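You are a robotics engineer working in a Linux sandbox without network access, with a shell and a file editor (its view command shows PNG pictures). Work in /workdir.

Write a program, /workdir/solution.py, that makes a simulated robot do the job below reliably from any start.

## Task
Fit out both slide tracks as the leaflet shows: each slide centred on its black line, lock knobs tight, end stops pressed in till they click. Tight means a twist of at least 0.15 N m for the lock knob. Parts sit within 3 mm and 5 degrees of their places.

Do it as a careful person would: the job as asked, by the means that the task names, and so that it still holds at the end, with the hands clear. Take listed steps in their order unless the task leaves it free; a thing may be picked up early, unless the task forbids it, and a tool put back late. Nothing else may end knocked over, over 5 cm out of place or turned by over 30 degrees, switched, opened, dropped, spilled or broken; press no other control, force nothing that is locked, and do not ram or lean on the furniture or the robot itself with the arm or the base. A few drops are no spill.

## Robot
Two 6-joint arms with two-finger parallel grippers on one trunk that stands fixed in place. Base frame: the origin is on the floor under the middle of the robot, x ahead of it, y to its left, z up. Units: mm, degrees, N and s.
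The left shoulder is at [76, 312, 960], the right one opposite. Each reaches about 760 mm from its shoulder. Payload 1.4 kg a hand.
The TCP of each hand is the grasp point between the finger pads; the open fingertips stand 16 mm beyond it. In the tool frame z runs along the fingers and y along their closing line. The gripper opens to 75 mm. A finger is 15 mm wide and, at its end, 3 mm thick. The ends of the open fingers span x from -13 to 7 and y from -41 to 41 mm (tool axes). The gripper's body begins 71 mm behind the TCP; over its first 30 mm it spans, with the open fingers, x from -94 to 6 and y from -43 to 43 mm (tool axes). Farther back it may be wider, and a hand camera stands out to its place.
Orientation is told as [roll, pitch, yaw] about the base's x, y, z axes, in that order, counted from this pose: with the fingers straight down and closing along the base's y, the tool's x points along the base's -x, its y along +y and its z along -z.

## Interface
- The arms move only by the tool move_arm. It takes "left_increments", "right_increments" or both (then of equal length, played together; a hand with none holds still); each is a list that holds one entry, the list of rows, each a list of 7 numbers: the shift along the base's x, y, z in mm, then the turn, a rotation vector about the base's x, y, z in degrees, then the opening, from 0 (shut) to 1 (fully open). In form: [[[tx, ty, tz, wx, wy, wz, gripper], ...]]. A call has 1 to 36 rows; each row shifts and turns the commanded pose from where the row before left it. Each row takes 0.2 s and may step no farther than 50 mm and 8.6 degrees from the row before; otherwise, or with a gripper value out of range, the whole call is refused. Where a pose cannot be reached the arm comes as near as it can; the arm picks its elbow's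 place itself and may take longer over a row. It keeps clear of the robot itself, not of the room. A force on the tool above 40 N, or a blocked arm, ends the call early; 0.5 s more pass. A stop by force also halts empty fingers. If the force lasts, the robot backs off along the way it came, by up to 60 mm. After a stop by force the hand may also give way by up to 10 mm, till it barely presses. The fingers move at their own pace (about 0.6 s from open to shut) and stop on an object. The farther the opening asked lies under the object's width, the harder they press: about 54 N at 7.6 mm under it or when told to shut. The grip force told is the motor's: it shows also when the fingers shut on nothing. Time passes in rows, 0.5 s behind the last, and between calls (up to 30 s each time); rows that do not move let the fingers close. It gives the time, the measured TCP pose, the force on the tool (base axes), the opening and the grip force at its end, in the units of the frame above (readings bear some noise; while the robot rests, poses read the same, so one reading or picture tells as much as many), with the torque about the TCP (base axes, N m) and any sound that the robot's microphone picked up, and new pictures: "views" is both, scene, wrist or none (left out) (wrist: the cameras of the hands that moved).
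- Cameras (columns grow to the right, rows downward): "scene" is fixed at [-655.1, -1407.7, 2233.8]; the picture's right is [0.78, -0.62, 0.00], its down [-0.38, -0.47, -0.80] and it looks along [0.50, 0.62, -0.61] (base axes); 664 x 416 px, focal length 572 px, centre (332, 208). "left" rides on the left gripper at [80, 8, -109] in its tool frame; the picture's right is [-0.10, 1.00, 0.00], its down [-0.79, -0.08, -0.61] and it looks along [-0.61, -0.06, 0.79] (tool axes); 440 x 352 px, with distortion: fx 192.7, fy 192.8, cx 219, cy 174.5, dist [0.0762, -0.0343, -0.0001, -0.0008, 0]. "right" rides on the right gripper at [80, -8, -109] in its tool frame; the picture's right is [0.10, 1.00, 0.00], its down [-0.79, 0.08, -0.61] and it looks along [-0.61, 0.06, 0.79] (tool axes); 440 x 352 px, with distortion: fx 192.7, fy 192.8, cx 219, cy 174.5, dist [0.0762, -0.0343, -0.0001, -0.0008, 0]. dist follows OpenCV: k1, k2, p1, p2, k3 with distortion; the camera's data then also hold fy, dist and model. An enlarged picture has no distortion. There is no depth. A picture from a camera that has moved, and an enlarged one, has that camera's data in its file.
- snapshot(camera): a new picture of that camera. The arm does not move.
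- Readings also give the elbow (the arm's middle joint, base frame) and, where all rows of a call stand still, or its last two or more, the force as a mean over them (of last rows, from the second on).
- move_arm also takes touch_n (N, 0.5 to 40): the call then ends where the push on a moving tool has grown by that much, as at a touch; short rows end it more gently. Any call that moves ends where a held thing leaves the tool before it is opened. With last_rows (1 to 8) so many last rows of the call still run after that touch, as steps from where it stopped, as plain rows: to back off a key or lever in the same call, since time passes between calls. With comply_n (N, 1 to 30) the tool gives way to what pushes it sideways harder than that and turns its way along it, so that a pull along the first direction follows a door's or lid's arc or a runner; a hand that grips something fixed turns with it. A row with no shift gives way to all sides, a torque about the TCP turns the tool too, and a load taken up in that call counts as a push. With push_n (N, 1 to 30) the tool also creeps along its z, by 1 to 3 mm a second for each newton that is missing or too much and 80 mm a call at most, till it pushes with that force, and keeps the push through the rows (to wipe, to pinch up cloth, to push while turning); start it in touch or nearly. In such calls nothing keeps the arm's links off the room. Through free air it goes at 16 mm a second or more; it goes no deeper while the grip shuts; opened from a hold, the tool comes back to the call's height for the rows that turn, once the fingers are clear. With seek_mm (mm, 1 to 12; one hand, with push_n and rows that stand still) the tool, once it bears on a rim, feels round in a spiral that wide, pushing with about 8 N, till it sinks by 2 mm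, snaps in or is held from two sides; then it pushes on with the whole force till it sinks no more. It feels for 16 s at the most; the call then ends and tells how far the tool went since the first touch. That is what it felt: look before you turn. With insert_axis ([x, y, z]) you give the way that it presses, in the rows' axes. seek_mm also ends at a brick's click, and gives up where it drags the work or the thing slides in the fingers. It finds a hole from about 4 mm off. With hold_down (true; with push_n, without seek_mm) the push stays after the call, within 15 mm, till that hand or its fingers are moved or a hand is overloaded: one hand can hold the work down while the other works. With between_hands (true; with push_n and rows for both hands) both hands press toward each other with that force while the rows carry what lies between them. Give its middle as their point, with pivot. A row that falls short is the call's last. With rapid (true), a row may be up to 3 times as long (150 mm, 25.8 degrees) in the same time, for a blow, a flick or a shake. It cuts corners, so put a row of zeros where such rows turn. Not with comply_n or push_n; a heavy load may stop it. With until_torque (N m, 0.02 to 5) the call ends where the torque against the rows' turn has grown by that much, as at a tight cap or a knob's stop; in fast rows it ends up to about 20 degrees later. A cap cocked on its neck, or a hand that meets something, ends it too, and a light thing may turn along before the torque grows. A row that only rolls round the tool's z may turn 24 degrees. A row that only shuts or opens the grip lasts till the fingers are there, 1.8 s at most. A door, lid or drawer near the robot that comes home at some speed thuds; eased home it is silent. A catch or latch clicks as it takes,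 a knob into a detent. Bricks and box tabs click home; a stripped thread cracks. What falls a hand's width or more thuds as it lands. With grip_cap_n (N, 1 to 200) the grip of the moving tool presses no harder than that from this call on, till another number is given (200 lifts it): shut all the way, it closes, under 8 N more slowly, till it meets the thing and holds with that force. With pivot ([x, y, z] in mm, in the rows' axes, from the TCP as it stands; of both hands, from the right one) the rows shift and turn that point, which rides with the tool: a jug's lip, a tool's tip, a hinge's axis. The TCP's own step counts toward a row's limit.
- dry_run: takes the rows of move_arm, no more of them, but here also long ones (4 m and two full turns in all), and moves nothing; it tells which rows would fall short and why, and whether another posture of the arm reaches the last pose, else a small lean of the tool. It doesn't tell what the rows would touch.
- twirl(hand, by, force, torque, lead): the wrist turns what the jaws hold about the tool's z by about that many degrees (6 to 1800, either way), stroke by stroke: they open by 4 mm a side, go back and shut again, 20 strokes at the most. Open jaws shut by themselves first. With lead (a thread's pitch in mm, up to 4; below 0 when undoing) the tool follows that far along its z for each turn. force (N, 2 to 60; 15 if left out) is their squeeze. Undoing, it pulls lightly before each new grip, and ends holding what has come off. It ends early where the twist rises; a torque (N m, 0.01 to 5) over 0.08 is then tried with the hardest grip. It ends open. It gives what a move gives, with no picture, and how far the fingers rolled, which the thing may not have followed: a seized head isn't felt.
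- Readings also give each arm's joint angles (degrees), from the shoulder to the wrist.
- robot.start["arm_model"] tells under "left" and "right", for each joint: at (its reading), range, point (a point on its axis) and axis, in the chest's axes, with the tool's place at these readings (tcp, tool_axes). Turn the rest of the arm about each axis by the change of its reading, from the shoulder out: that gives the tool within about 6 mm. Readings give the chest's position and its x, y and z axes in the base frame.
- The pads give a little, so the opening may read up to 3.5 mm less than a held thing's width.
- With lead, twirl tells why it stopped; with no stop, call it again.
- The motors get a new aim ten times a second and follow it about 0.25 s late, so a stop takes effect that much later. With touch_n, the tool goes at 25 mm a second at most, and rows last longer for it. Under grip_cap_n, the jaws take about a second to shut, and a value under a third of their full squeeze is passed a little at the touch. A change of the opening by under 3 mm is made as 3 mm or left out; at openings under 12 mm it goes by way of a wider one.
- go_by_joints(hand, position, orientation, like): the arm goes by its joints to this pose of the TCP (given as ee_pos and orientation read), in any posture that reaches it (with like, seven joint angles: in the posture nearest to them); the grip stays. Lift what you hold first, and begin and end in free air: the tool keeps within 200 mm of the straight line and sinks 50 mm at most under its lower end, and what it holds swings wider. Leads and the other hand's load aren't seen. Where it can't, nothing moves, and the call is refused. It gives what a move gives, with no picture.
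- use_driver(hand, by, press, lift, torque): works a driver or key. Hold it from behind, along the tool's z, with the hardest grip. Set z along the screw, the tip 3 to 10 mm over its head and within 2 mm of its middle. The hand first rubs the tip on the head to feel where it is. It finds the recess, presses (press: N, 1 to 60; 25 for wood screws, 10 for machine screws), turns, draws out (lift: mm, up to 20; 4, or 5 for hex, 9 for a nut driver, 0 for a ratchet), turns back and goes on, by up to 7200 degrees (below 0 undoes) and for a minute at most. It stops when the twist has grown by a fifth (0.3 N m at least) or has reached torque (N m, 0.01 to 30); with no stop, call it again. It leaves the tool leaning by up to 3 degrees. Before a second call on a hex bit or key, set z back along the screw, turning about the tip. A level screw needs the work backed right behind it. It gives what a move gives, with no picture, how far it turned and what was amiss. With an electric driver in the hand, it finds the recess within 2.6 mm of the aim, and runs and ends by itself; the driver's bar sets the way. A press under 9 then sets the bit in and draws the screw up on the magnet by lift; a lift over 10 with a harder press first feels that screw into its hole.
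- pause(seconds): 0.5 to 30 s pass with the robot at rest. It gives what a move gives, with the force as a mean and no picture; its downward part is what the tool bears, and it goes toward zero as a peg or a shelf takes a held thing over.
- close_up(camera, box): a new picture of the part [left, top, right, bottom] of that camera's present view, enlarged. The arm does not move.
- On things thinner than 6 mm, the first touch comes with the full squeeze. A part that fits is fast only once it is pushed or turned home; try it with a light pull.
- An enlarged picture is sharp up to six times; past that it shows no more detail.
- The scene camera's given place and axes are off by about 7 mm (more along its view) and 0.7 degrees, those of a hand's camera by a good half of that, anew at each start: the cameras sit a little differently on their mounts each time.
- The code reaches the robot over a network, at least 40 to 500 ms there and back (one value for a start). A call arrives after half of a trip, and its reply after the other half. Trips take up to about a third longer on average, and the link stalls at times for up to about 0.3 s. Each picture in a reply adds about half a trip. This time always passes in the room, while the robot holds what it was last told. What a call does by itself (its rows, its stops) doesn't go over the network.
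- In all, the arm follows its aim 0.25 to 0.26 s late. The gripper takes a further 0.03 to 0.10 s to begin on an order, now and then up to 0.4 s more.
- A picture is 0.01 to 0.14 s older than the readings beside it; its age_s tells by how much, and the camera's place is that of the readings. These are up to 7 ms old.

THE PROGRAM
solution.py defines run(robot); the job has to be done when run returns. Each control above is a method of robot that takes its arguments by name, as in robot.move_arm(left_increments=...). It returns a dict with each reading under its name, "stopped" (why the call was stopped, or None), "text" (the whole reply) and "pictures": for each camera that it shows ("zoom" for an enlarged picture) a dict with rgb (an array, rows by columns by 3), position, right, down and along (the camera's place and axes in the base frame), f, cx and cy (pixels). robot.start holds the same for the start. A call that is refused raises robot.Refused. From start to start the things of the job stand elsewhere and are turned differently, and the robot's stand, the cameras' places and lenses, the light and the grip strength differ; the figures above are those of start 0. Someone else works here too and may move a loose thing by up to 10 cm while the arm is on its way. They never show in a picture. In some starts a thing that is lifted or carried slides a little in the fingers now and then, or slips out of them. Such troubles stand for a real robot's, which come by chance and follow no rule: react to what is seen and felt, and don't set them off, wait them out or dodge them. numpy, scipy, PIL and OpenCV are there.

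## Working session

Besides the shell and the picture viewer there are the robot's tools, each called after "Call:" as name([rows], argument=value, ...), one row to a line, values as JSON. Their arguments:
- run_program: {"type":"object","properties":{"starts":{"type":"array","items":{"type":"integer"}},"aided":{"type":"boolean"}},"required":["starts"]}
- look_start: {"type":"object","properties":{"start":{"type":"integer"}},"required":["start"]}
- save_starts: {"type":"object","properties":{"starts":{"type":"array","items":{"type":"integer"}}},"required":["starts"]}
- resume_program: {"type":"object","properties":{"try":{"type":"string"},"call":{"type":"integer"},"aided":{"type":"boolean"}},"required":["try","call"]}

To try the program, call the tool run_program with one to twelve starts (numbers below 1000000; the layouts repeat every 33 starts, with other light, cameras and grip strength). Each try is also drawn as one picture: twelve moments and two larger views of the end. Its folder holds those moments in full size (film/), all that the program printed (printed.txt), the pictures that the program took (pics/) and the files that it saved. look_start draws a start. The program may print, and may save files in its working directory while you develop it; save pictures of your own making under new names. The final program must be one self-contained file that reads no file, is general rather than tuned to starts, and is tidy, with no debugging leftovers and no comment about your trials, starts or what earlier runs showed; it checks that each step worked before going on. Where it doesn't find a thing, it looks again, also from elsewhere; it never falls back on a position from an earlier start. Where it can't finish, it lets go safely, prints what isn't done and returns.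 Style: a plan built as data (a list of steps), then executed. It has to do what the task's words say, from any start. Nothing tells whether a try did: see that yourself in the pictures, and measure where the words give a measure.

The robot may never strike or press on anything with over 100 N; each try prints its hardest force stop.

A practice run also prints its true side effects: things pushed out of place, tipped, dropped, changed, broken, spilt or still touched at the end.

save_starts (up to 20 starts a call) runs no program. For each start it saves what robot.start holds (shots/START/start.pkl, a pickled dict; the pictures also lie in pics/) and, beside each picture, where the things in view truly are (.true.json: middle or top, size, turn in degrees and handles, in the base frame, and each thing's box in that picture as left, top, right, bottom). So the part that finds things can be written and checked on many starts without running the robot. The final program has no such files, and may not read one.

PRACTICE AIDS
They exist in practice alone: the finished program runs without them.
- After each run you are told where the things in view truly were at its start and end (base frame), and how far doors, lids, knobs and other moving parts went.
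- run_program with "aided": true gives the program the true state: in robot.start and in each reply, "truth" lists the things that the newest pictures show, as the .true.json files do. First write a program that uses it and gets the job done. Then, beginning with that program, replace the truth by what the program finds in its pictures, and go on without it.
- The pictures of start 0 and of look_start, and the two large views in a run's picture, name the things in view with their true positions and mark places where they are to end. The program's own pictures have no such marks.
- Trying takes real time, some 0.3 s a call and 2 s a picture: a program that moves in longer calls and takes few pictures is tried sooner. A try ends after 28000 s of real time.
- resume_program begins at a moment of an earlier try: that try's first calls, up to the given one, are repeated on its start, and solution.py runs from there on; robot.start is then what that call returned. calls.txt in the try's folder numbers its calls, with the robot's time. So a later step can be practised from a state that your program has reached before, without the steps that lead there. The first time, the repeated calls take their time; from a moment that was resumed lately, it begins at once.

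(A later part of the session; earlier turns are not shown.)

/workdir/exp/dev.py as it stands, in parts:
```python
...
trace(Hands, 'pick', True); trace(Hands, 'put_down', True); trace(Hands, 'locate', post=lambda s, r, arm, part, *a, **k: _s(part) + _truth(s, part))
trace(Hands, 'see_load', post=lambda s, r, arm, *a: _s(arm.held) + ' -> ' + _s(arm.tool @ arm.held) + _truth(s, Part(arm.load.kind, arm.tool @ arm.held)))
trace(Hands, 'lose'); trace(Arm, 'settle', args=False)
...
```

```bash
cd /workdir && grep -A40 CRASH runs/030_start2/dev.txt | tail -12; sed -i "s/trace(Hands, 'see_load', post=lambda s, r, arm, \*a:/trace(Hands, 'see_load', post=lambda s, r, arm, *a, **k:/" exp/dev.py; wc -c src/*.py; cat src/e_bench.py
```

```text
  File "solution.py", line 2093, in w
    try: r = fn(self, *a, **k)
             ~~^^^^^^^^^^^^^^^
  File "solution.py", line 1485, in pick
    self.see_load(arm, otherwise=[inv(grip) for grip in unturned])
    ~~~~~~~~~~~~~^^^^^^^^^^^^^^^^^^^^^^^^^^^^^^^^^^^^^^^^^^^^^^^^^
  File "solution.py", line 2097, in w
    L('}' if enter else head, '->', _s(r), post(self, r, *a, **k) if post else '')
                                           ~~~~^^^^^^^^^^^^^^^^^^
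TypeError: <lambda>() got an unexpected keyword argument 'otherwise'

 106  END [real 585]
  4533 src/a_geom.py
 15545 src/b_vision.py
  7135 src/c_models.py
 12667 src/d_arm.py
 25701 src/e_bench.py
  5999 src/f_plan.py
 10879 src/g_hands.py
 20806 src/h_fit.py
  2379 src/z_run.py
105644 total


# ---------------------------------------------------------------- the kinds of part

def resting(shape, frame):
    """The pose, turned like the frame, in which the shape lies on the plane z = 0 with its middle over the origin."""
    middle = apply(frame, shape.middle)
    return pose([-middle[0], -middle[1], -apply(frame, shape.corners)[:, 2].min()]) @ frame


@dataclass(eq=False)
class Kind:
    """Period: the turn about z that leaves it the same. A hold is (closing axis, width, point, greatest lean, cost).

    Serves tells by a grip and its width whether the part can be put in its place with it. A fit to a picture with
    the sure score proves that the part is there; one with the least score is enough to keep track of it.
    """
    name: str
    shape: Shape
    colour: str
    count: int
    period: int
    holds: list
    tilts: tuple = (0,)
    serves: object = lambda grip, width: True
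    least_score: float = 0.5
    sure_score: float = 0.62

    def __post_init__(self):
        """Lists the grips (the tool in the part's axes) at which the shut fingers touch nothing but the hold."""
        across = {"x": turn(2, -90), "y": pose(), "z": turn(0, 90)}
        grips = [(pose(point) @ across[closing] @ turn(1, lean) @ turn(2, flip) @ TOOL_DOWN @ pose(-PAD), width, cost)
                 for closing, width, point, limit, cost in self.holds for flip in (0, 180)
                 for lean in np.arange(-180, 180, 7.5) if abs(lean) <= limit]
        grips = [(grip, width, cost) for grip, width, cost in grips if not any(
            self.shape.contains(apply(grip, PAD_POINTS + Y * side * (width / 2 + 1))).any() for side in SIDES)]
        self.grips, self.widths, self.costs = (np.array(column) for column in zip(*grips))
        self.serving = np.array([self.serves(grip, width) for grip, width, _ in grips])
        self.length = float(np.ptp(self.shape.corners[:, 0]))
        self.radius = float(norm(self.shape.corners - self.shape.middle, axis=1).max())

    def rests(self, tumbled):
        if not tumbled:
            return [resting(self.shape, turn(1, tilt)) for tilt in self.tilts]
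        tips = [turn(0, 90), turn(0, -90), turn(1, 90), turn(1, -90), turn(0, 180)]
        return [resting(self.shape, tip) for tip in (tips[-1:] if self.shape is KNOB else tips)]


SLIDE_HOLDS = [("x", 32, (0, 0, 14.5), 180, 0.3), ("y", 34, (0, 0, 12), 180, 0)]
EYE_HOLDS = SLIDE_HOLDS + [("x", 28, (0, 0, 32), 60, 0.8), ("y", 10, (0, 0, 33), 60, 1.0)]
CAR_HOLDS = [("x", 62, (0, 0, 14.5), 180, 0.6), ("y", 34, (-3, 0, 12), 180, 0)]
STOP_HOLDS = [("x", 24, (0, 0, 17.5), 180, 0), ("x", 24, (0, 0, 21), 60, 1.0), ("y", 34, (0, 0, 15), 180, 0)]
END_STOP = Kind("end stop", STOP, "yellow", 4, 180, STOP_HOLDS, serves=lambda grip, width: width == 24)
SNAP_SLIDE = Kind("snap slide", SNAP, "pale", 2, 180, SLIDE_HOLDS, least_score=0.58, sure_score=0.69)
HINGE_CAR = Kind("hinge car", CAR, "pale", 2, 360, CAR_HOLDS, least_score=0.52, sure_score=0.67)
RED_EYE = Kind("red eye slide", EYE, "red", 1, 180, EYE_HOLDS)
GREEN_EYE = Kind("green eye slide", EYE, "green", 1, 180, EYE_HOLDS)
KNOB_HOLDS = [("y", 25.6, (0, 0, 0), 180, 0), ("y", 12, (0, 0, -17), 180, 1.5), ("y", 12, (0, 0, -23), 180, 2.5),
              ("y", 6, (0, 0, -31), 180, 5), ("z", 42, (0, 0, -14), 180, 1.5)]
LOCK_KNOB = Kind("lock knob", KNOB, "black", 2, 15, KNOB_HOLDS, tilts=(90, 72, 106), least_score=0.64, sure_score=0.71,
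                 serves=lambda grip, width: width == 25.6 and unit(apply(grip, LENS))[2] < 0.87)
KINDS = [END_STOP, SNAP_SLIDE, HINGE_CAR, RED_EYE, GREEN_EYE, LOCK_KNOB]


@dataclass(eq=False)
class Part:
    """Fast: pressed home or screwed tight."""
    kind: Kind
    frame: np.ndarray
    fast: bool = False

    @property
    def middle(self):
        return apply(self.frame, self.kind.shape.middle)

    def in_line(self, x, slack=4.5, skew=10):
        """Whether it stands upright on the line of the track at x, and turned as it is to sit there."""
        along = -self.frame[1, 0] if self.kind.period == 360 else abs(self.frame[1, 0])
        turned = along < math.cos(math.radians(skew)) and self.kind is not LOCK_KNOB
        return abs(self.frame[0, 3] - x) < slack and self.frame[2, 2] > 0.985 and not turned

    def is_on(self, x):
        """Whether it sits on the track at x, if only with its end; or, if it is a knob, in a boss there."""
        level = KNOB_HOME + THREAD_LENGTH / 2 if self.kind is LOCK_KNOB else 0
        engaged = abs(self.frame[1, 3]) < TRACK_END + self.kind.length / 2 - 8
        return engaged and self.in_line(x, 6, 18) and abs(self.frame[2, 3] - level) < (7 if level else 5)

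    def faces(self, x):
        """Whether it stands before the open end of the track at x, ready to be pushed on."""
        front = self.frame[1, 3] + self.kind.length / 2
        return -26 < front + TRACK_END <= 8 and self.in_line(x, 4, 7) and abs(self.frame[2, 3]) < 4

    @property
    def fitted(self):
        return any(self.is_on(side * TRACK_X) for side in SIDES)


def on_track(x, y, z=0.0):
    """The pose of a slide or stop on a track; a hinge car then has its ears toward the lettering."""
    return pose([x, y, z]) @ turn(2, -90)


def floor_at(point):
    return 0.0 if (np.abs(point[:2]) < BOARD_HALF).all() else BENCH


def squared_up(kind, frame):
    """A fitted pose without what is only noise: a slight tilt, or a knob's turn about its own axis."""
    rotation = frame[:3, :3]
    if kind is LOCK_KNOB:
        if abs(rotation[2, 2]) > 0.97:
            return pose(frame[:3, 3], turn(1, 0 if rotation[2, 2] > 0 else 180)[:3, :3])
        level = unit(np.cross(Z, rotation[:, 2]))
        return pose(frame[:3, 3], np.column_stack([np.cross(level, rotation[:, 2]), level, rotation[:, 2]]))
    up = rotation[:, np.abs(rotation[2]).argmax()]
    if abs(up[2]) < math.cos(math.radians(4)):
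        return frame
    middle = apply(frame, kind.shape.middle)
    return pose(middle, turn_between(up * np.sign(up[2]), Z) @ rotation) @ pose(-kind.shape.middle)


# ---------------------------------------------------------------- the bench as far as it is known

HOVER = 45.0
FIRST_LOOKS = [(-20, 5, 85, 80, 0, -20), (-42, 5, 85, 80, 0, -20), (5, 10, 80, 80, 0, 0), (-30, 0, 85, 70, 0, 0)]
TUCKED = np.array([45.0, -10, 110, 70, 0, 0])
BENCH_CELLS = np.array([(x, y, BENCH + 15) for x in range(-220, 300, 40) for y in range(-490, 460, 40)], float)


def mirrored(arm, joints):
    """A posture of the left arm, for either arm."""
    return np.multiply(joints, [arm.side, 1, 1, 1, arm.side, arm.side]).astype(float)


class Bench:
    def __init__(self, robot):
        self.arms = [Arm(robot, "right"), Arm(robot, "left")]
        self.busy = None
        self.parts, self.shunned = [], []
        self.leaflet, self.leaflet_merit = (LEAFLET_ANYWHERE, pose([226, 0, BENCH])), 0.0
        self.deck = None
        self.random = np.random.default_rng(0)

    def placed(self, without=()):
        """The parts that lie on the bench."""
        without = [*without, *(arm.load for arm in self.arms)]
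        return [(part.kind.shape, part.frame) for part in self.parts if part not in without]

    def terrain(self, without=()):
        return Terrain([(BOARD, pose()), (FURNITURE, pose()), self.leaflet, (ROBOT_DECK, self.deck)] + self.placed(without))

    def covers(self, arm, without=(), near=None):
        """The parts that may hide something from the camera, in its axes."""
        if arm.load:
            arm.load.frame = arm.tool @ arm.held
        others = [part for part in self.parts if part not in without and (near is None or norm(part.middle - near) < 130)]
        return [(part.kind.shape, inv(arm.camera) @ part.frame) for part in others]

    # Getting about.

    def lifted(self, arm, joints, level):
        """Postures with the tool raised to a level; those that lean and stray the least come first."""
        tool = arm.frames(joints)[-1]
        rise = level - tool[2, 3]
        if rise < 5:
            return joints[None]
        outward = unit((tool[:3, 3] - arm.base[:3, 3]) * [1, 1, 0])
        aside = np.cross(outward, Z)
        choices = arm.solve(np.array([
            pose(tool[:3, 3] + rise * (Z - inward * outward + across * aside), rot(aside * lean) @ tool[:3, :3])
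            for across in (0, 0.4, -0.4, 1, -1) for inward in (0, 0.3, 0.7, 1.5) for lean in (0, 5, 10, 17, 25, 35)]))
        return choices[np.isfinite(arm.strain(choices))]

    def route(self, arm, goal, margin):
        """The postures on the lowest way to a goal that clears everything by the margin, if there is one."""
        terrain, gap = self.terrain(), arm.gap
        load = apply(arm.held, arm.load.kind.shape.corners) if arm.load else None

        def room(start, end, sideways):
            postures = np.linspace(start, end, int(np.abs(end - start).max() / 1.2) + 2)
            return arm.headroom(terrain, postures, gap, load, sideways).min()

        def way_out(end, level):
            tops, least = self.lifted(arm, end, level), min(room(end, end, 0), 0) - 1
            tops = tops[arm.headroom(terrain, tops, gap, load, margin) > margin] if len(tops) else tops
            return next((top for top in tops if room(end, top, 0) >= least), None)

        heights = [arm.frames(joints)[-1][2, 3] for joints in (arm.joints, goal)]
        levels = [min(heights)] + [max(heights) + rise for rise in (0, 25, 50, 80, 120, 170)]
        for tuck, level in itertools.product((False, True), levels):
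            up, over = way_out(arm.joints, level), way_out(goal, level)
            if up is not None and over is not None:
                way = [up] + [np.r_[end[0], TUCKED[1:5], end[5]] for end in (up, over) if tuck] + [over]
                if all(room(a, b, margin) > margin for a, b in zip(way, way[1:])):
                    return [joints for joints in way if (joints != arm.joints).any() and (joints != goal).any()] + [goal]
        return None

    def withdraw(self, arm, height=HOVER):
        """Raises the tool from the work. False if something holds it back."""
        path = np.vstack([self.lifted(arm, arm.joints, arm.tool[2, 3] + rise)[:1] for rise in (min(12, height / 2), height)])
        level = arm.tool[2, 3]
        return not len(path) or arm.drive(path, pace=20, free=False) and arm.tool[2, 3] - level > 0.4 * height

    def take_up(self, arm, opening):
        """Makes an arm the working one and sets its empty jaws, above anything that they would meet."""
        self.give_way_to(arm)
        if abs(arm.opening - opening) > 0.5:
            gaps = np.linspace(arm.gap, opening, 8)
            room = arm.headroom(self.terrain(), np.tile(arm.joints, (len(gaps), 1)), gaps, margin=4).min()
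            if room < 6:
                self.withdraw(arm, 12 - room)
            arm.grip(opening)

    def travel(self, arm, goal, margin=12):
        """Moves an arm to a posture, over everything in its way."""
        if not np.isfinite(goal).all():
            raise Trouble("a place is out of reach")
        self.give_way_to(arm)
        path = self.route(arm, goal, margin) or self.route(arm, goal, margin // 2)
        if not path:
            raise Trouble(f"the {arm.hand} arm has no free way")
        if not arm.drive(path, pace=30 if arm.load else 45):
            raise Trouble(f"the {arm.hand} arm was stopped on its way: {arm.halt}")

    def give_way_to(self, arm):
        """Parks the other arm, if it was the last to work."""
        if self.busy not in (None, arm):
            self.travel(self.busy, mirrored(self.busy, TUCKED))
        self.busy = arm

    def outlooks(self, arm, lowest, margin):
        """Many different postures above the bench from which the hand's camera can look."""
        joints = self.random.uniform((-75, -10, 45, 135, -22, -85), (75, 60, 120, 185, 22, 85), (6000, 6))
        joints[:, 3] -= joints[:, 1] + joints[:, 2]
        heights = arm.frames(joints)[-1][:, 2, 3]
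        joints = joints[(arm.strain(joints) < 1) & (heights > lowest) & (heights < lowest + 110)]
        return joints[arm.headroom(self.terrain(), joints, 0, margin=margin) > margin]

    def in_sight(self, arm, joints, points, farthest):
        """Which points the camera has before it, beside the shut fingers, in each of these postures."""
        seen = apply(inv(arm.frames(joints)[-1] @ arm.mount), points)
        u, v = (seen[..., :2] / np.maximum(seen[..., 2:], 1)).transpose(2, 0, 1)
        beside = v < -0.2 + 0.9 * np.minimum(np.abs(u), 0.6)
        return beside & (np.abs(u) < 0.95) & (v > -0.72) & (norm(seen, axis=-1) < farthest)

    # Finding the board, and with it the arms' errors.

    def find_board(self, arm):
        """Seeks the board with nothing known of the arm but its readings, and makes the board the origin."""
        for posture in FIRST_LOOKS:
            arm.drive([mirrored(arm, posture)])
            if not arm.find_fingers():
                continue
            arm.grip(0)
            view, fits = arm.picture(), []
            for x, y, yaw in itertools.product((380, 470, 560), range(-240, 241, 80), (-7, 0, 7)):
                guess = inv(arm.camera) @ pose([x, y, 750], rot(Z * yaw))
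                swing, score = view.best_swing(BOARD, guess, 28)
                fits.append(Fit(swing @ guess, score))
            fits = [fit_shape([view], BOARD, fit.frame, spread(25, 4), (10, 8, 6, 4, 3, 2))
                    for fit in sorted(fits, key=lambda fit: -fit.score)[:6]]
            fit = self.fit_board([view], max(fits, key=lambda fit: fit.merit).frame, spread(12, 3), True)
            if fit.score > 0.6 and fit.count > 600:
                board = arm.camera @ fit.frame
                self.deck = inv(pose(board[:3, 3], rot(Z * heading(board[:3, 0]))))
                arm.base = self.deck @ SHOULDER[arm.hand]
                self.note(arm, fit)
                return view, fit
        raise Trouble(f"the {arm.hand} hand's camera does not find the board")

    def fit_board(self, views, guess, covariance, search, covers=()):
        """The board's pose in the camera; a search also starts from poses scattered about the guess."""
        if not search:
            starts = [fit_shape(views[:1], BOARD, guess @ pose(Y * shift), covariance, (6, 3), guess, covers).frame
                      for shift in (0, 4, -4)]
            return max((fit_shape(views, BOARD, start, covariance, (5, 3, 2), guess, covers) for start in starts),
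                       key=lambda fit: fit.merit)
        starts = [guess] + [nudged(guess, step) for step in self.random.multivariate_normal(np.zeros(6), covariance, 24)]
        swings = [views[0].best_swing(BOARD, start, 24, covers) + (start,) for start in starts]
        fits = [fit_shape(views, BOARD, swing @ start, 4 * covariance, (8, 6, 4, 3, 2), guess, covers)
                for swing, _, start in sorted(swings, key=lambda item: -item[1])[:4]]
        return max(fits, key=lambda fit: fit.merit)

    def note(self, arm, fit, bent=False):
        """Takes a fit of the board as the arm's present place, and learns from it unless the arm is bent by a push."""
        if not bent:
            arm.sightings.append((arm.joints, inv(fit.frame), carried(fit.frame, inv(fit.information + inv(spread(30, 10))))))
            arm.learn()
        expected = inv(arm.camera)
        prior = inv(carried(inv(expected), (30 if bent else 2) * POSE_NOISE))
        step = np.linalg.solve(fit.information + prior, fit.information @ offset(expected, fit.frame))
        arm.mend = inv(nudged(pose(), step)) @ arm.mend

    def see_board(self, arm, views, bent=False):
        """Fits the board in pictures just taken and corrects the arm by it. None where it does not show well."""
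        guess, covers = inv(arm.camera), self.covers(arm)
        covariance = carried(arm.camera, 2 * arm.doubt() + 4 * bent * POSE_NOISE)
        fit = self.fit_board(views, guess, 4 * covariance, len(arm.sightings) < 5, covers)
        if fit.score < 0.62:
            fit = max(fit, self.fit_board(views, guess, 9 * covariance, True, covers), key=lambda fit: fit.merit)
        if fit.score < 0.52 or fit.count < 150:
            return None
        self.note(arm, fit, bent)
        return fit

    def calibrate(self, arm):
        """Looks at the board from postures as unlike as possible, which tells the arm's errors."""
        for other in self.arms:
            other.get_in_step()
            if other is not arm and not other.sightings:
                other.drive([mirrored(other, TUCKED)])
        self.give_way_to(arm)
        view, fit = self.find_board(arm)
        seen, visited = [(arm.joints, view, fit)], [arm.joints]
        for _ in range(14):
            lowest, margin = (170, 50) if len(seen) < 3 else (85, 26)
            joints = self.outlooks(arm, lowest, margin)
            shares = self.in_sight(arm, joints, BOARD.points[::12], 470).mean(1)
            joints = joints[shares >= min(0.55, 0.8 * shares.max())]
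            novelty = norm((joints[:, None] - visited) * [1.5, 1, 1, 1, 1, 0.5], axis=2).min(1)
            self.travel(arm, joints[novelty.argmax()], margin=margin - 10)
            view = arm.picture()
            visited.append(arm.joints)
            fit = self.see_board(arm, [view])
            if fit:
                seen.append((arm.joints, view, fit))
                self.see_leaflet(arm, view)
            if len(seen) == 8:
                break
        if len(seen) < 5:
            raise Trouble(f"the {arm.hand} hand's camera sees the board too seldom")
        for index, (joints, view, fit) in enumerate(seen):
            again = self.fit_board([view], inv(arm.frames(joints, arm.errors)[-1] @ arm.mount), spread(5, 1), False)
            if again.merit > fit.merit:
                arm.sightings[index] = (joints, inv(again.frame), arm.sightings[index][2])
        arm.learn()

    def see_leaflet(self, arm, view):
        """Keeps the best fit so far of the leaflet, which stands close behind the board."""
        back = inv(arm.camera)
        if view.shows(apply(back @ pose([226, 0, BENCH]), LEAFLET_FACE.points)).mean() < 0.4:
            return
        guesses = [back @ pose([x, y, BENCH], rot(Z * yaw))
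                   for x, y, yaw in itertools.product((205, 225, 245), range(-60, 61, 15), (-5, 0, 5))]
        for guess in sorted(guesses, key=lambda guess: -view.best_swing(LEAFLET_FACE, guess, 1)[1])[:4]:
            fit = fit_shape([view], LEAFLET_FACE, guess, spread((15, 15, 1), (0.3, 0.3, 4)), (6, 4, 2))
            if fit.score > 0.55 and fit.merit > self.leaflet_merit:
                self.leaflet, self.leaflet_merit = (LEAFLET, arm.camera @ fit.frame), fit.merit

    # Finding the parts.

    def missing(self):
        return [kind for kind in KINDS if sum(part.kind is kind for part in self.parts) < kind.count]

    def seats(self, kind, near, radius):
        """The poses near a place in which a part of this kind can sit on a track or in a boss."""
        if kind is LOCK_KNOB:
            seats = [pose([*apply(car.frame, BOSS)[:2], KNOB_HOME + rise]) for car in self.parts
                     if car.kind is HINGE_CAR and car.fitted for rise in (0, THREAD_LENGTH)]
        else:
            places = itertools.product((STOP_Y, -STOP_Y), (0, 8)) if kind is END_STOP else zip(range(-180, 110, 16), [0] * 19)
            seats = [on_track(side * TRACK_X, y, z) for y, z in places for side in SIDES]
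        return [seat for seat in seats if norm((seat[:3, 3] - near)[:2]) < radius]

    def match(self, arm, view, kind, guesses, reach, without=(), sink=2.0):
        """The best fit of a part near these poses, each shifted level by up to reach mm. Its frame is the board's."""
        camera, shape = arm.camera, kind.shape
        near = apply(guesses[0], shape.middle)
        covers = self.covers(arm, without, near)
        covers += [(thing, inv(camera) @ frame) for thing, frame in [(FURNITURE, pose()), (BOARD, pose()), self.leaflet]]
        starts = []
        for guess in guesses:
            ray = apply(guess, shape.middle) - camera[:3, 3]
            swing, score = view.best_swing(shape, inv(camera) @ guess, reach * view.f / norm(ray), covers)
            swung = (camera @ swing @ inv(camera))[:3, :3] @ ray
            level = swung * ray[2] / swung[2] if swung[2] < -0.2 * norm(ray) else swung
            starts.append((score, pose(level - ray) @ guess))
        best = Fit(guesses[0])
        for _, start in sorted(starts, key=lambda item: -item[0])[:4]:
            covariance = spread((8, 8, sink), (5, 5, 12) if kind is LOCK_KNOB else (0.5, 0.5, 12), start[:3, :3].T)
            fit = fit_shape([view], shape, inv(camera) @ start, covariance, covers=covers)
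            mask = view.silhouette([(shape, fit.frame)]) & ~view.silhouette(view.covers)
            if fit.count > 40 and fit.merit > best.merit and view.colour_share(mask, kind.colour) > 0.5:
                best = Fit(camera @ fit.frame, fit.score, fit.count, fit.information)
        return best

    def oddities(self, arm, view):
        """Places on the bench where a picture has edges that nothing known explains, the clearest first."""
        back = inv(arm.camera)
        known = [(shape, back @ frame) for shape, frame in self.placed() + [(FURNITURE, pose()), self.leaflet]]
        explained = view.silhouette(known + view.covers)
        rim = np.concatenate([np.linspace((x, -640, BENCH), (x, BENCH_HIGH[1], BENCH), 600) for x in (BENCH_LOW[0], BENCH_HIGH[0])]
                             + [np.linspace((BENCH_LOW[0], BENCH_HIGH[1], BENCH), (*BENCH_HIGH, BENCH), 300)])
        rim = apply(back, rim)
        lines = np.vstack([view.outline(BOARD, back)[1], view.project(rim[view.shows(rim)])]).round().astype(int)
        explained[lines[:, 1], lines[:, 0]] = 1
        explained = cv2.dilate(explained, np.ones((5, 5), np.uint8))
        clear = np.clip((view.slope / view.grain - 3) / 5, 0, 1).astype(np.float32) * (1 - explained)
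        axes = [np.arange(low, high, 4.0) for low, high in zip(BENCH_LOW, BENCH_HIGH)]
        cells = np.stack(np.meshgrid(*axes, [BENCH + 16], indexing="ij"), -1)[:, :, 0]
        seen = apply(back, cells.reshape(-1, 3)).reshape(cells.shape)
        top = cv2.remap(clear, view.project(seen).astype(np.float32), None, cv2.INTER_LINEAR)
        top = cv2.GaussianBlur(top * (norm(seen, axis=2) < 560) * (seen[..., 2] > 30), (0, 0), 3.2)
        peaks = (top == cv2.dilate(top, np.ones((13, 13), np.uint8))) & (top > 0.14)
        return cells[peaks][np.argsort(-top[peaks])]

    def identify(self, arm, wide, place, tumbled):
        """Takes a close look at a place of a wide picture and enters the missing part that lies there, if any."""
        around = wide.silhouette([(Shape([plain(box(-22, 22, -22, 22, -12, 12))]), inv(arm.camera) @ pose(place))])
        colours = {kind.colour for kind in self.missing() if wide.colour_share(around, kind.colour) > 0.04}
        if not colours:
            return None
        view, fits = arm.close_up(place, 60), {}
        for kind in (kind for kind in KINDS if kind.colour in colours):
            rests = kind.rests(False) + (kind.rests(True) if tumbled else [])
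            guesses = [pose([*place[:2], floor_at(place)]) @ turn(2, yaw) @ rest
                       for rest in rests for yaw in range(0, 180 if kind.period == 180 else 360, 15)]
            guesses += self.seats(kind, place, 60) if tumbled else []
            fit = self.match(arm, view, kind, guesses, 10 + 0.6 * kind.radius)
            if fit.score > kind.sure_score and fit.count > 80:
                fits[kind] = fit
        kind = max(fits, key=lambda kind: fits[kind].merit, default=None)
        if kind in self.missing():
            part = Part(kind, squared_up(kind, fits[kind].frame))
            if all(norm(part.middle - other.middle) > 24 for other in self.parts):
                self.parts.append(part)
                return part
        return None

    def scan(self, arm, tumbled=False, near=None):
        """Enters the missing parts that a wide picture from here shows whole. Tells which cells it has covered."""
        view = arm.picture()
        self.see_board(arm, [view])
        places, tried = self.oddities(arm, view), []
        places = places[view.shows_all_round(apply(inv(arm.camera), places), 36)]
        places = [place for place in places if tumbled or floor_at(place * 1.1) == BENCH]
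        if near is not None:
            places.sort(key=lambda place: norm(place - near))
        for place in places:
            taken = [part.middle for part in self.parts] + tried
            if self.missing() and len(tried) < 10 and all(norm((place - other)[:2]) > 28 for other in taken):
                if not self.identify(arm, view, place, tumbled):
                    tried.append(place)
        return view.shows_all_round(apply(inv(arm.camera), BENCH_CELLS), 50)

    def survey(self, arm, tumbled=False, near=None, looks=5):
        """Looks over the arm's side of the bench till nothing is missing, first of all near a place."""
        wanted = 1.0 * (BENCH_CELLS[:, 1] * arm.side > -60)
        if near is not None:
            wanted += 20 * (norm(BENCH_CELLS - near, axis=1) < 140)
        wanted *= self.terrain().height(BENCH_CELLS) < 20
        for _ in range(looks):
            if not self.missing() or wanted.sum() < 3:
                return
            joints = self.outlooks(arm, 130, 20)
            sights = self.in_sight(arm, joints, BENCH_CELLS, 430)
            best = (sights @ wanted).argmax()
            self.take_up(arm, 0)
            self.travel(arm, joints[best])
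            wanted *= np.where(self.scan(arm, tumbled, near), np.where(sights[best], 0.02, 0.5), 1)
```

```bash
cd /workdir && cat src/f_plan.py src/g_hands.py
```

```text
# ---------------------------------------------------------------- choosing the hand, the grip and the stages

JAW_ROOM, STAGE_COST = 14.0, 3.5
REACHES = [(0, JAW_ROOM, 0.0), (-3, 8, 1.5), (-3, 32, 2.5)]


@dataclass
class Carry:
    """One pick and place. Pick and grip are the tool in the part's axes before and after the jaws have shut."""
    arm: Arm
    pick: np.ndarray
    opening: float
    grip: np.ndarray
    width: float
    target: np.ndarray
    final: bool


def swivelled(frame, grips, degrees):
    """The grips turned about the vertical through their pads, on a part with this pose."""
    pads = np.tile(np.eye(4), (len(grips), 1, 1))
    pads[:, :3, 3] = apply(frame @ grips, PAD)
    return inv(frame) @ pads @ turn(2, degrees) @ inv(pads) @ frame @ grips


def ways_to_pick(part):
    """Variants of all grips as (picks, openings, grips, added costs).

    A knob can be taken at any roll about its axis; a skewed pick may turn the part as the jaws shut. Where room is
    short, the fingers reach less deep and open less wide; a part that lies far askew needs them wide open.
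    """
    kind, rolls, skews = part.kind, (0,), (0, -12, 12, -24, 24, -36, 36, -48, 48)
    if kind is LOCK_KNOB:
        rolls, skews = (range(0, 360, 15), (0,)) if abs(part.frame[2, 2]) > 0.9 else ((0, -15, 15, -30, 30), skews)
    for roll, skew, (depth, room, cost) in itertools.product(rolls, skews, REACHES):
        grips = kind.grips @ pose(depth * Z)
        slant = math.radians(abs(skew))
        least = kind.widths / math.cos(slant) + 15 * math.tan(slant)
        cost += abs(skew) / 6 + abs(roll) / 30 * (len(skews) > 1) + 4 * (kind.widths > 13) * (abs(skew) > 30)
        yield (swivelled(part.frame, turn(2, roll) @ grips, skew), np.minimum(least + room, OPEN), grips,
               np.where(least < OPEN - 5, cost, np.inf))


def effort(arm, terrain, frames, grips, gaps, hover=HOVER):
    """For each pose of a part and each grip, the cost of working there from above; infinite where it cannot be done."""
    costs = np.full((len(frames), len(grips)), np.inf)
    downward = -frames[:, 2, :3] @ grips[:, :3, 2].T
    i, k = np.nonzero(downward > 0.45)
    tools = frames[i] @ grips[k]
    joints = arm.solve(tools)
    cost = arm.strain(joints) + arm.strain(arm.solve(pose(Z * hover) @ tools)) / 3 + 2 * (1 - downward[i, k])
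    i, k, joints, cost = (array[np.isfinite(cost)] for array in (i, k, joints, cost))
    if len(cost):
        close, wide = (arm.headroom(terrain, joints, np.broadcast_to(gaps, len(grips))[k], margin=margin) for margin in (2, 7))
        costs[i, k] = cost + np.interp(close, (-4, -1, 1.5), (6, 0.5, 0), left=np.inf) + 0.8 * (wide < close - 3)
    return costs


def stages(terrain, kind, rests, count, step=20):
    """Poses in which a part can be put down for a while, at free places spread over the bench."""
    spots = np.array([(x, y, floor_at((x, y))) for x in range(-200, 300, 20) for y in range(-470, 430, 20)])
    radius = int(norm((kind.shape.corners - kind.shape.middle)[:, :2], axis=1).max()) + 14
    on_edge = (np.abs(spots[:, :2]) > BOARD_HALF - radius + 8).any(1) & (spots[:, 2] == 0)
    before_track = (spots[:, 2] == 0) & (spots[:, 1] < 0)
    spots = spots[(terrain.height(spots, radius) <= spots[:, 2]) & ~on_edge & ~before_track]
    chosen = [norm(spots - (-150, 0, 0), axis=1).argmin()]
    while len(chosen) < count:
        distances = norm(spots[:, None] - spots[chosen], axis=2).min(1)
        chosen.append((distances / (1 + norm(spots - (-120, 0, 0), axis=1) / 250)).argmax())
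    return np.array([pose(spot) @ turn(2, yaw) @ rest for spot in spots[chosen] for rest in rests for yaw in range(0, 360, step)])


def plan_carry(bench, part, goals):
    """The first carry of the cheapest way to one of the goals, or None if no grip reaches the part.

    Picks like those that have failed cost more.
    """
    kind, terrain, cleared = part.kind, bench.terrain(), bench.terrain([part])

    def table(frames):
        gaps = np.minimum(kind.widths + JAW_ROOM, OPEN)
        return np.hstack([effort(arm, cleared, frames, kind.grips, gaps) + kind.costs / 2 for arm in bench.arms])

    picks, openings, grips, costs = (np.array(column) for column in zip(*ways_to_pick(part)))
    here = np.hstack([effort(arm, terrain, part.frame[None], np.vstack(picks), openings.ravel()).reshape(costs.shape)
                      + costs + kind.costs / 2 for arm in bench.arms])
    here += np.repeat([0.0 if arm is bench.busy else 0.5 for arm in bench.arms], len(kind.grips))
    for arm, tool in bench.shunned:
        alike = norm((part.frame @ picks - tool)[..., :3, :3], axis=(2, 3)) < 0.4
        here += 3 * np.hstack([alike & (other is arm) for other in bench.arms])
    if not np.isfinite(here).any():
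        return None
    targets, onward = goals, table(goals)
    onward[:, ~np.tile(kind.serving, 2)] = np.inf
    if (here.min(0) + onward.min(0)).min() > STAGE_COST + 1:
        rests = kind.rests(False)[:1]
        if kind is not LOCK_KNOB and part.frame[2, 2] < 0.9:
            frames = stages(cleared, kind, rests + kind.rests(True)[:4], 14, step=30)
        else:
            frames = stages(cleared, kind, rests, 26)
        staged, direct = table(frames), onward
        for _ in range(4):
            rest_of_way = (staged + onward.min(0)).min(1, keepdims=True)
            onward = np.vstack([direct, staged + STAGE_COST + rest_of_way])
        targets = np.concatenate([goals, frames])
    totals = here.min(0) + onward + norm(targets[:, :3, 3] - part.middle, axis=1)[:, None] / 2000
    target, choice = np.unravel_index(totals.argmin(), totals.shape)
    if not np.isfinite(totals[target, choice]):
        raise Trouble(f"no grip takes the {kind.name} to its place")
    arm, index = divmod(choice, len(kind.grips))
    way = here[:, choice].argmin(), index
    return Carry(bench.arms[arm], picks[way], openings[way], grips[way], kind.widths[index], targets[target],
                 target < len(goals))


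# ---------------------------------------------------------------- picking up, carrying and putting down

EMPTY = 2.5
STROKERS = np.array([turn(2, swing) @ turn(1, -lean) @ turn(2, roll) @ TOOL_DOWN @ pose(-16 * Z)
                     for swing in (-20, 0, 20) for lean in range(0, 60, 5) for roll in range(-105, 106, 15)])


class Replan(Trouble):
    """Things are not as the plan took them to be, but they have been seen anew."""


def way_off_rail(part):
    """The level step that takes a part out from under a rail's head, if it lies that near to one."""
    x, y, _ = part.middle
    away = np.array([x - math.copysign(TRACK_X, x), y - np.clip(y, 9 - TRACK_END, TRACK_END - 9), 0])
    return 9 * unit(away) if 10 < norm(away) < 12 + part.kind.radius else 0 * away


class Hands(Bench):
    def see_all(self, arm, point, bent=False):
        """Corrects the arm by the board, seen wide and enlarged about a point. Gives the enlarged view."""
        views = [arm.picture(), arm.close_up(point, 50)]
        self.see_board(arm, views, bent)
        return views[1]

    @contextmanager
    def look_in_touch(self, arm, point):
        """Like see_all while the fingers bear on the work; the arm's bending counts only within the block."""
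        mend = arm.mend
        try:
            yield self.see_all(arm, point, bent=True)
        finally:
            arm.mend = mend

    def locate(self, arm, part, view=None, reach=10, sink=2.0):
        """Finds a lying part again near where it was."""
        kind, view = part.kind, view or arm.close_up(part.middle, part.kind.radius + 18)
        fit = self.match(arm, view, kind, [part.frame], reach, [part], sink)
        if fit.score < kind.sure_score + 0.03:
            guesses = self.seats(kind, part.middle, 45)
            if not part.fitted or kind in (END_STOP, LOCK_KNOB):
                level = pose(part.middle * [1, 1, 0] + Z * floor_at(part.middle))
                guesses += [level @ turn(2, yaw) @ rest for rest in kind.rests(False) for yaw in range(0, 360, 15)]
            other = self.match(arm, view, kind, guesses, 22, [part])
            if other.score > kind.sure_score and other.merit > fit.merit:
                fit = other
        if fit.score < kind.least_score:
            return False
        reverse = kind.period == 180 and fit.frame[:3, 0] @ part.frame[:3, 0] < 0
        part.frame = squared_up(kind, fit.frame) @ turn(2, 180 * reverse)
        return True

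    def lose(self, arm, part):
        """Forgets a part and seeks it again, first from where the hand is."""
        near = part.middle
        self.parts.remove(part)
        self.scan(arm, True, near)
        for searcher in sorted(self.arms, key=lambda other: other is not arm):
            self.survey(searcher, True, near)
        raise Replan(f"the {part.kind.name} was not where it had been")

    def hover(self, arm, tool, height=HOVER):
        self.travel(arm, arm.solve(pose(Z * height) @ tool))

    def see_load(self, arm, view=None, otherwise=()):
        """Finds how the held part sits in the fingers: as it did, in one of the other ways given, or slipped."""
        kind, back = arm.load.kind, inv(arm.mount)
        view = view or arm.close_up(apply(arm.tool @ arm.held, kind.shape.middle), kind.radius + 14)

        def fitted(held, shift, angle):
            covariance = carried(inv(held) @ pose(PAD), spread((shift, 0.5, shift), (angle / 4, angle, angle / 4)))
            return fit_shape([view], kind.shape, back @ held, covariance)

        fit = max([fitted(arm.held, 2.5, 3)] + [fitted(held, 4, 16) for held in otherwise], key=lambda fit: fit.merit)
        if fit.score < kind.sure_score + 0.04:
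            starts = [pose(PAD) @ turn(1, tilt) @ turn(2, skew) @ pose(shift * X - PAD) @ arm.held
                      for tilt in range(-60, 61, 10) for skew in (0, -15, 15) for shift in (0, -6, 6)]
            swings = sorted(((*view.best_swing(kind.shape, back @ start, 20), start) for start in starts), key=lambda s: -s[1])
            slipped = max((fitted(arm.mount @ swing @ back @ start, 5, 12) for swing, _, start in swings[:5]),
                          key=lambda fit: fit.merit)
            if slipped.score > fit.score + 0.12 and slipped.merit > fit.merit:
                fit = slipped
        if fit.score < kind.least_score - 0.04:
            return False
        arm.held = arm.mount @ fit.frame
        return True

    def pick(self, part, carry):
        """Takes a part and lifts it."""
        arm, before = carry.arm, part.frame
        self.take_up(arm, carry.opening)
        self.shunned.append((arm, before @ carry.pick))
        self.hover(arm, before @ carry.pick)
        if not self.locate(arm, part):
            self.shunned.pop()
            self.lose(arm, part)
        tool = part.frame @ carry.pick
        change = difference(before @ carry.pick, tool)
        if norm(change[:3]) > 9 or norm(change[3:]) > 9 or not np.isfinite(arm.solve(tool)).all():
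            self.shunned.pop()
            raise Replan(f"the {part.kind.name} lies otherwise than it seemed to")
        arm.glide(pose(Z * 22) @ tool)
        arm.settle(tool, 1.3, tries=4)
        arm.grip(0)
        skew = difference(tool, part.frame @ carry.grip)[5]
        if not max(carry.width - 5, EMPTY) < arm.gap < min(carry.width + 6 + abs(skew) / 2, carry.opening - 2):
            arm.grip(carry.opening)
            self.withdraw(arm)
            raise Trouble(f"the fingers did not shut on the {part.kind.name}")
        arm.load, arm.held = part, inv(carry.grip)
        arm.held[[0, 2], 3] += (apply(inv(arm.tool) @ tool, PAD) - PAD)[[0, 2]]
        if way_off_rail(part).any():
            tool = pose(way_off_rail(part)) @ tool
            arm.glide(pose(Z) @ tool, pace=5, free=False)
        if not self.withdraw(arm) and arm.gap > EMPTY:
            arm.glide(tool, free=False)
            self.let_go(arm, carry.opening)
            raise Trouble(f"the {part.kind.name} does not come up")
        self.check_load(arm)
        unturned = swivelled(before, np.array([carry.pick] * 2), np.array([0, skew / 2])) if abs(skew) > 5 else []
        self.see_load(arm, otherwise=[inv(grip) for grip in unturned])
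        self.shunned.clear()

    def check_load(self, arm):
        if arm.gap < EMPTY:
            part, arm.load = arm.load, None
            part.frame = arm.tool @ arm.held
            self.lose(arm, part)

    def cost_of(self, arm, targets):
        """The effort of putting the load at each of these poses, as it now sits in the fingers."""
        return effort(arm, self.terrain(), targets, inv(arm.held)[None], arm.gap + 6, hover=30)[:, 0]

    def bring_over(self, arm, target):
        """Brings the load over a pose and looks at both. Gives the enlarged view, if the pose is on the board."""
        self.hover(arm, target @ inv(arm.held), 30)
        self.check_load(arm)
        view = self.see_all(arm, target[:3, 3] + Z * 15) if floor_at(target[:3, 3]) == 0 else None
        self.see_load(arm, view)
        if not np.isfinite(self.cost_of(arm, pose(Z * 3) @ target[None])):
            raise Trouble(f"the {arm.load.kind.name} has slid in the fingers")
        return view

    def let_go(self, arm, opening):
        part, arm.load = arm.load, None
        part.frame = squared_up(part.kind, arm.tool @ arm.held)
        arm.grip(opening)
        self.withdraw(arm)
        return part

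    def put_down(self, arm, target, tolerance=3.0):
        """Stands the load at a pose, lets go and looks where it is."""
        on_board = self.bring_over(arm, target)
        tool = target @ inv(arm.held)
        arm.settle(pose(Z * 5) @ tool, (tolerance, tolerance, 2), tries=4)
        arm.glide(pose(-Z) @ tool, pace=4, free=False)
        part = self.let_go(arm, arm.gap + JAW_ROOM)
        if not self.locate(arm, part, self.see_all(arm, part.middle) if on_board else None):
            self.lose(arm, part)

    def set_aside(self, arm):
        """Puts the load down at a near free place: upright if that can be done, else on a side or just as it is held."""
        kind = arm.load.kind
        as_held = resting(kind.shape, pose(rotation=(arm.tool @ arm.held)[:3, :3]))
        for rests in (kind.rests(False)[:1], kind.rests(True), [as_held]):
            targets = stages(self.terrain(), kind, rests, 30)
            costs = self.cost_of(arm, targets) + norm(targets[:, :3, 3] - arm.tool[:3, 3], axis=1) / 150
            if np.isfinite(costs.min()):
                return self.put_down(arm, targets[costs.argmin()])
        raise Trouble(f"there is no place for the {kind.name}")

    def cheapest(self, frames, tools, gap, part):
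        """The arm, and the one of these poses of the tool on a part, that works best along the part's frames."""
        terrain = self.terrain([part])
        costs = np.array([effort(arm, terrain, np.array(frames), tools, gap, 30).max(0) + 0.7 * (arm is not self.busy)
                          for arm in self.arms])
        if not np.isfinite(costs.min()):
            raise Trouble(f"the {part.kind.name} is out of reach")
        arm, index = np.unravel_index(costs.argmin(), costs.shape)
        return self.arms[arm], tools[index]

    def draw_nearer(self, part):
        """Strokes over the top of a part that no grip reaches, which rolls or drags it toward the nearer shoulder."""
        outward = min((part.middle - arm.base[:3, 3] for arm in self.arms), key=norm)

        def stroke():
            level = apply(part.frame, part.kind.shape.corners)[:, 2].max()
            return [pose([*part.frame[:2, 3], level]) @ turn(2, heading(outward)) @ pose(X * along) for along in (7, -30)]

        arm, stroker = self.cheapest(stroke(), STROKERS, 0, part)
        self.take_up(arm, 0)
        self.hover(arm, stroke()[0] @ stroker, 30)
        if not self.locate(arm, part):
            self.lose(arm, part)
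        start, end = (frame @ stroker for frame in stroke())
        arm.settle(pose(Z * 8) @ start, 1.5, 16 * Z, tries=3)
        arm.bear([(pose(-2 * Z) @ start, -1.5 * Z), (pose(-2 * Z) @ end, -1.5 * Z)], 16 * Z, pace=3)
        self.withdraw(arm)
        if not self.locate(arm, part, arm.close_up(part.middle, 70), reach=45):
            self.lose(arm, part)

    def fetch(self, part, target):
        """Picks a part in a grip with which it can be put at the target, by way of stages if need be."""
        goals = target @ turn(2, np.arange(0, 360, part.kind.period))
        for _ in range(8):
            carry = plan_carry(self, part, goals)
            if carry is None:
                self.draw_nearer(part)
                continue
            self.pick(part, carry)
            if carry.final:
                return carry.arm, carry.target
            self.put_down(carry.arm, carry.target)
        raise Trouble(f"the {part.kind.name} does not come to lie so that it can be taken")
```

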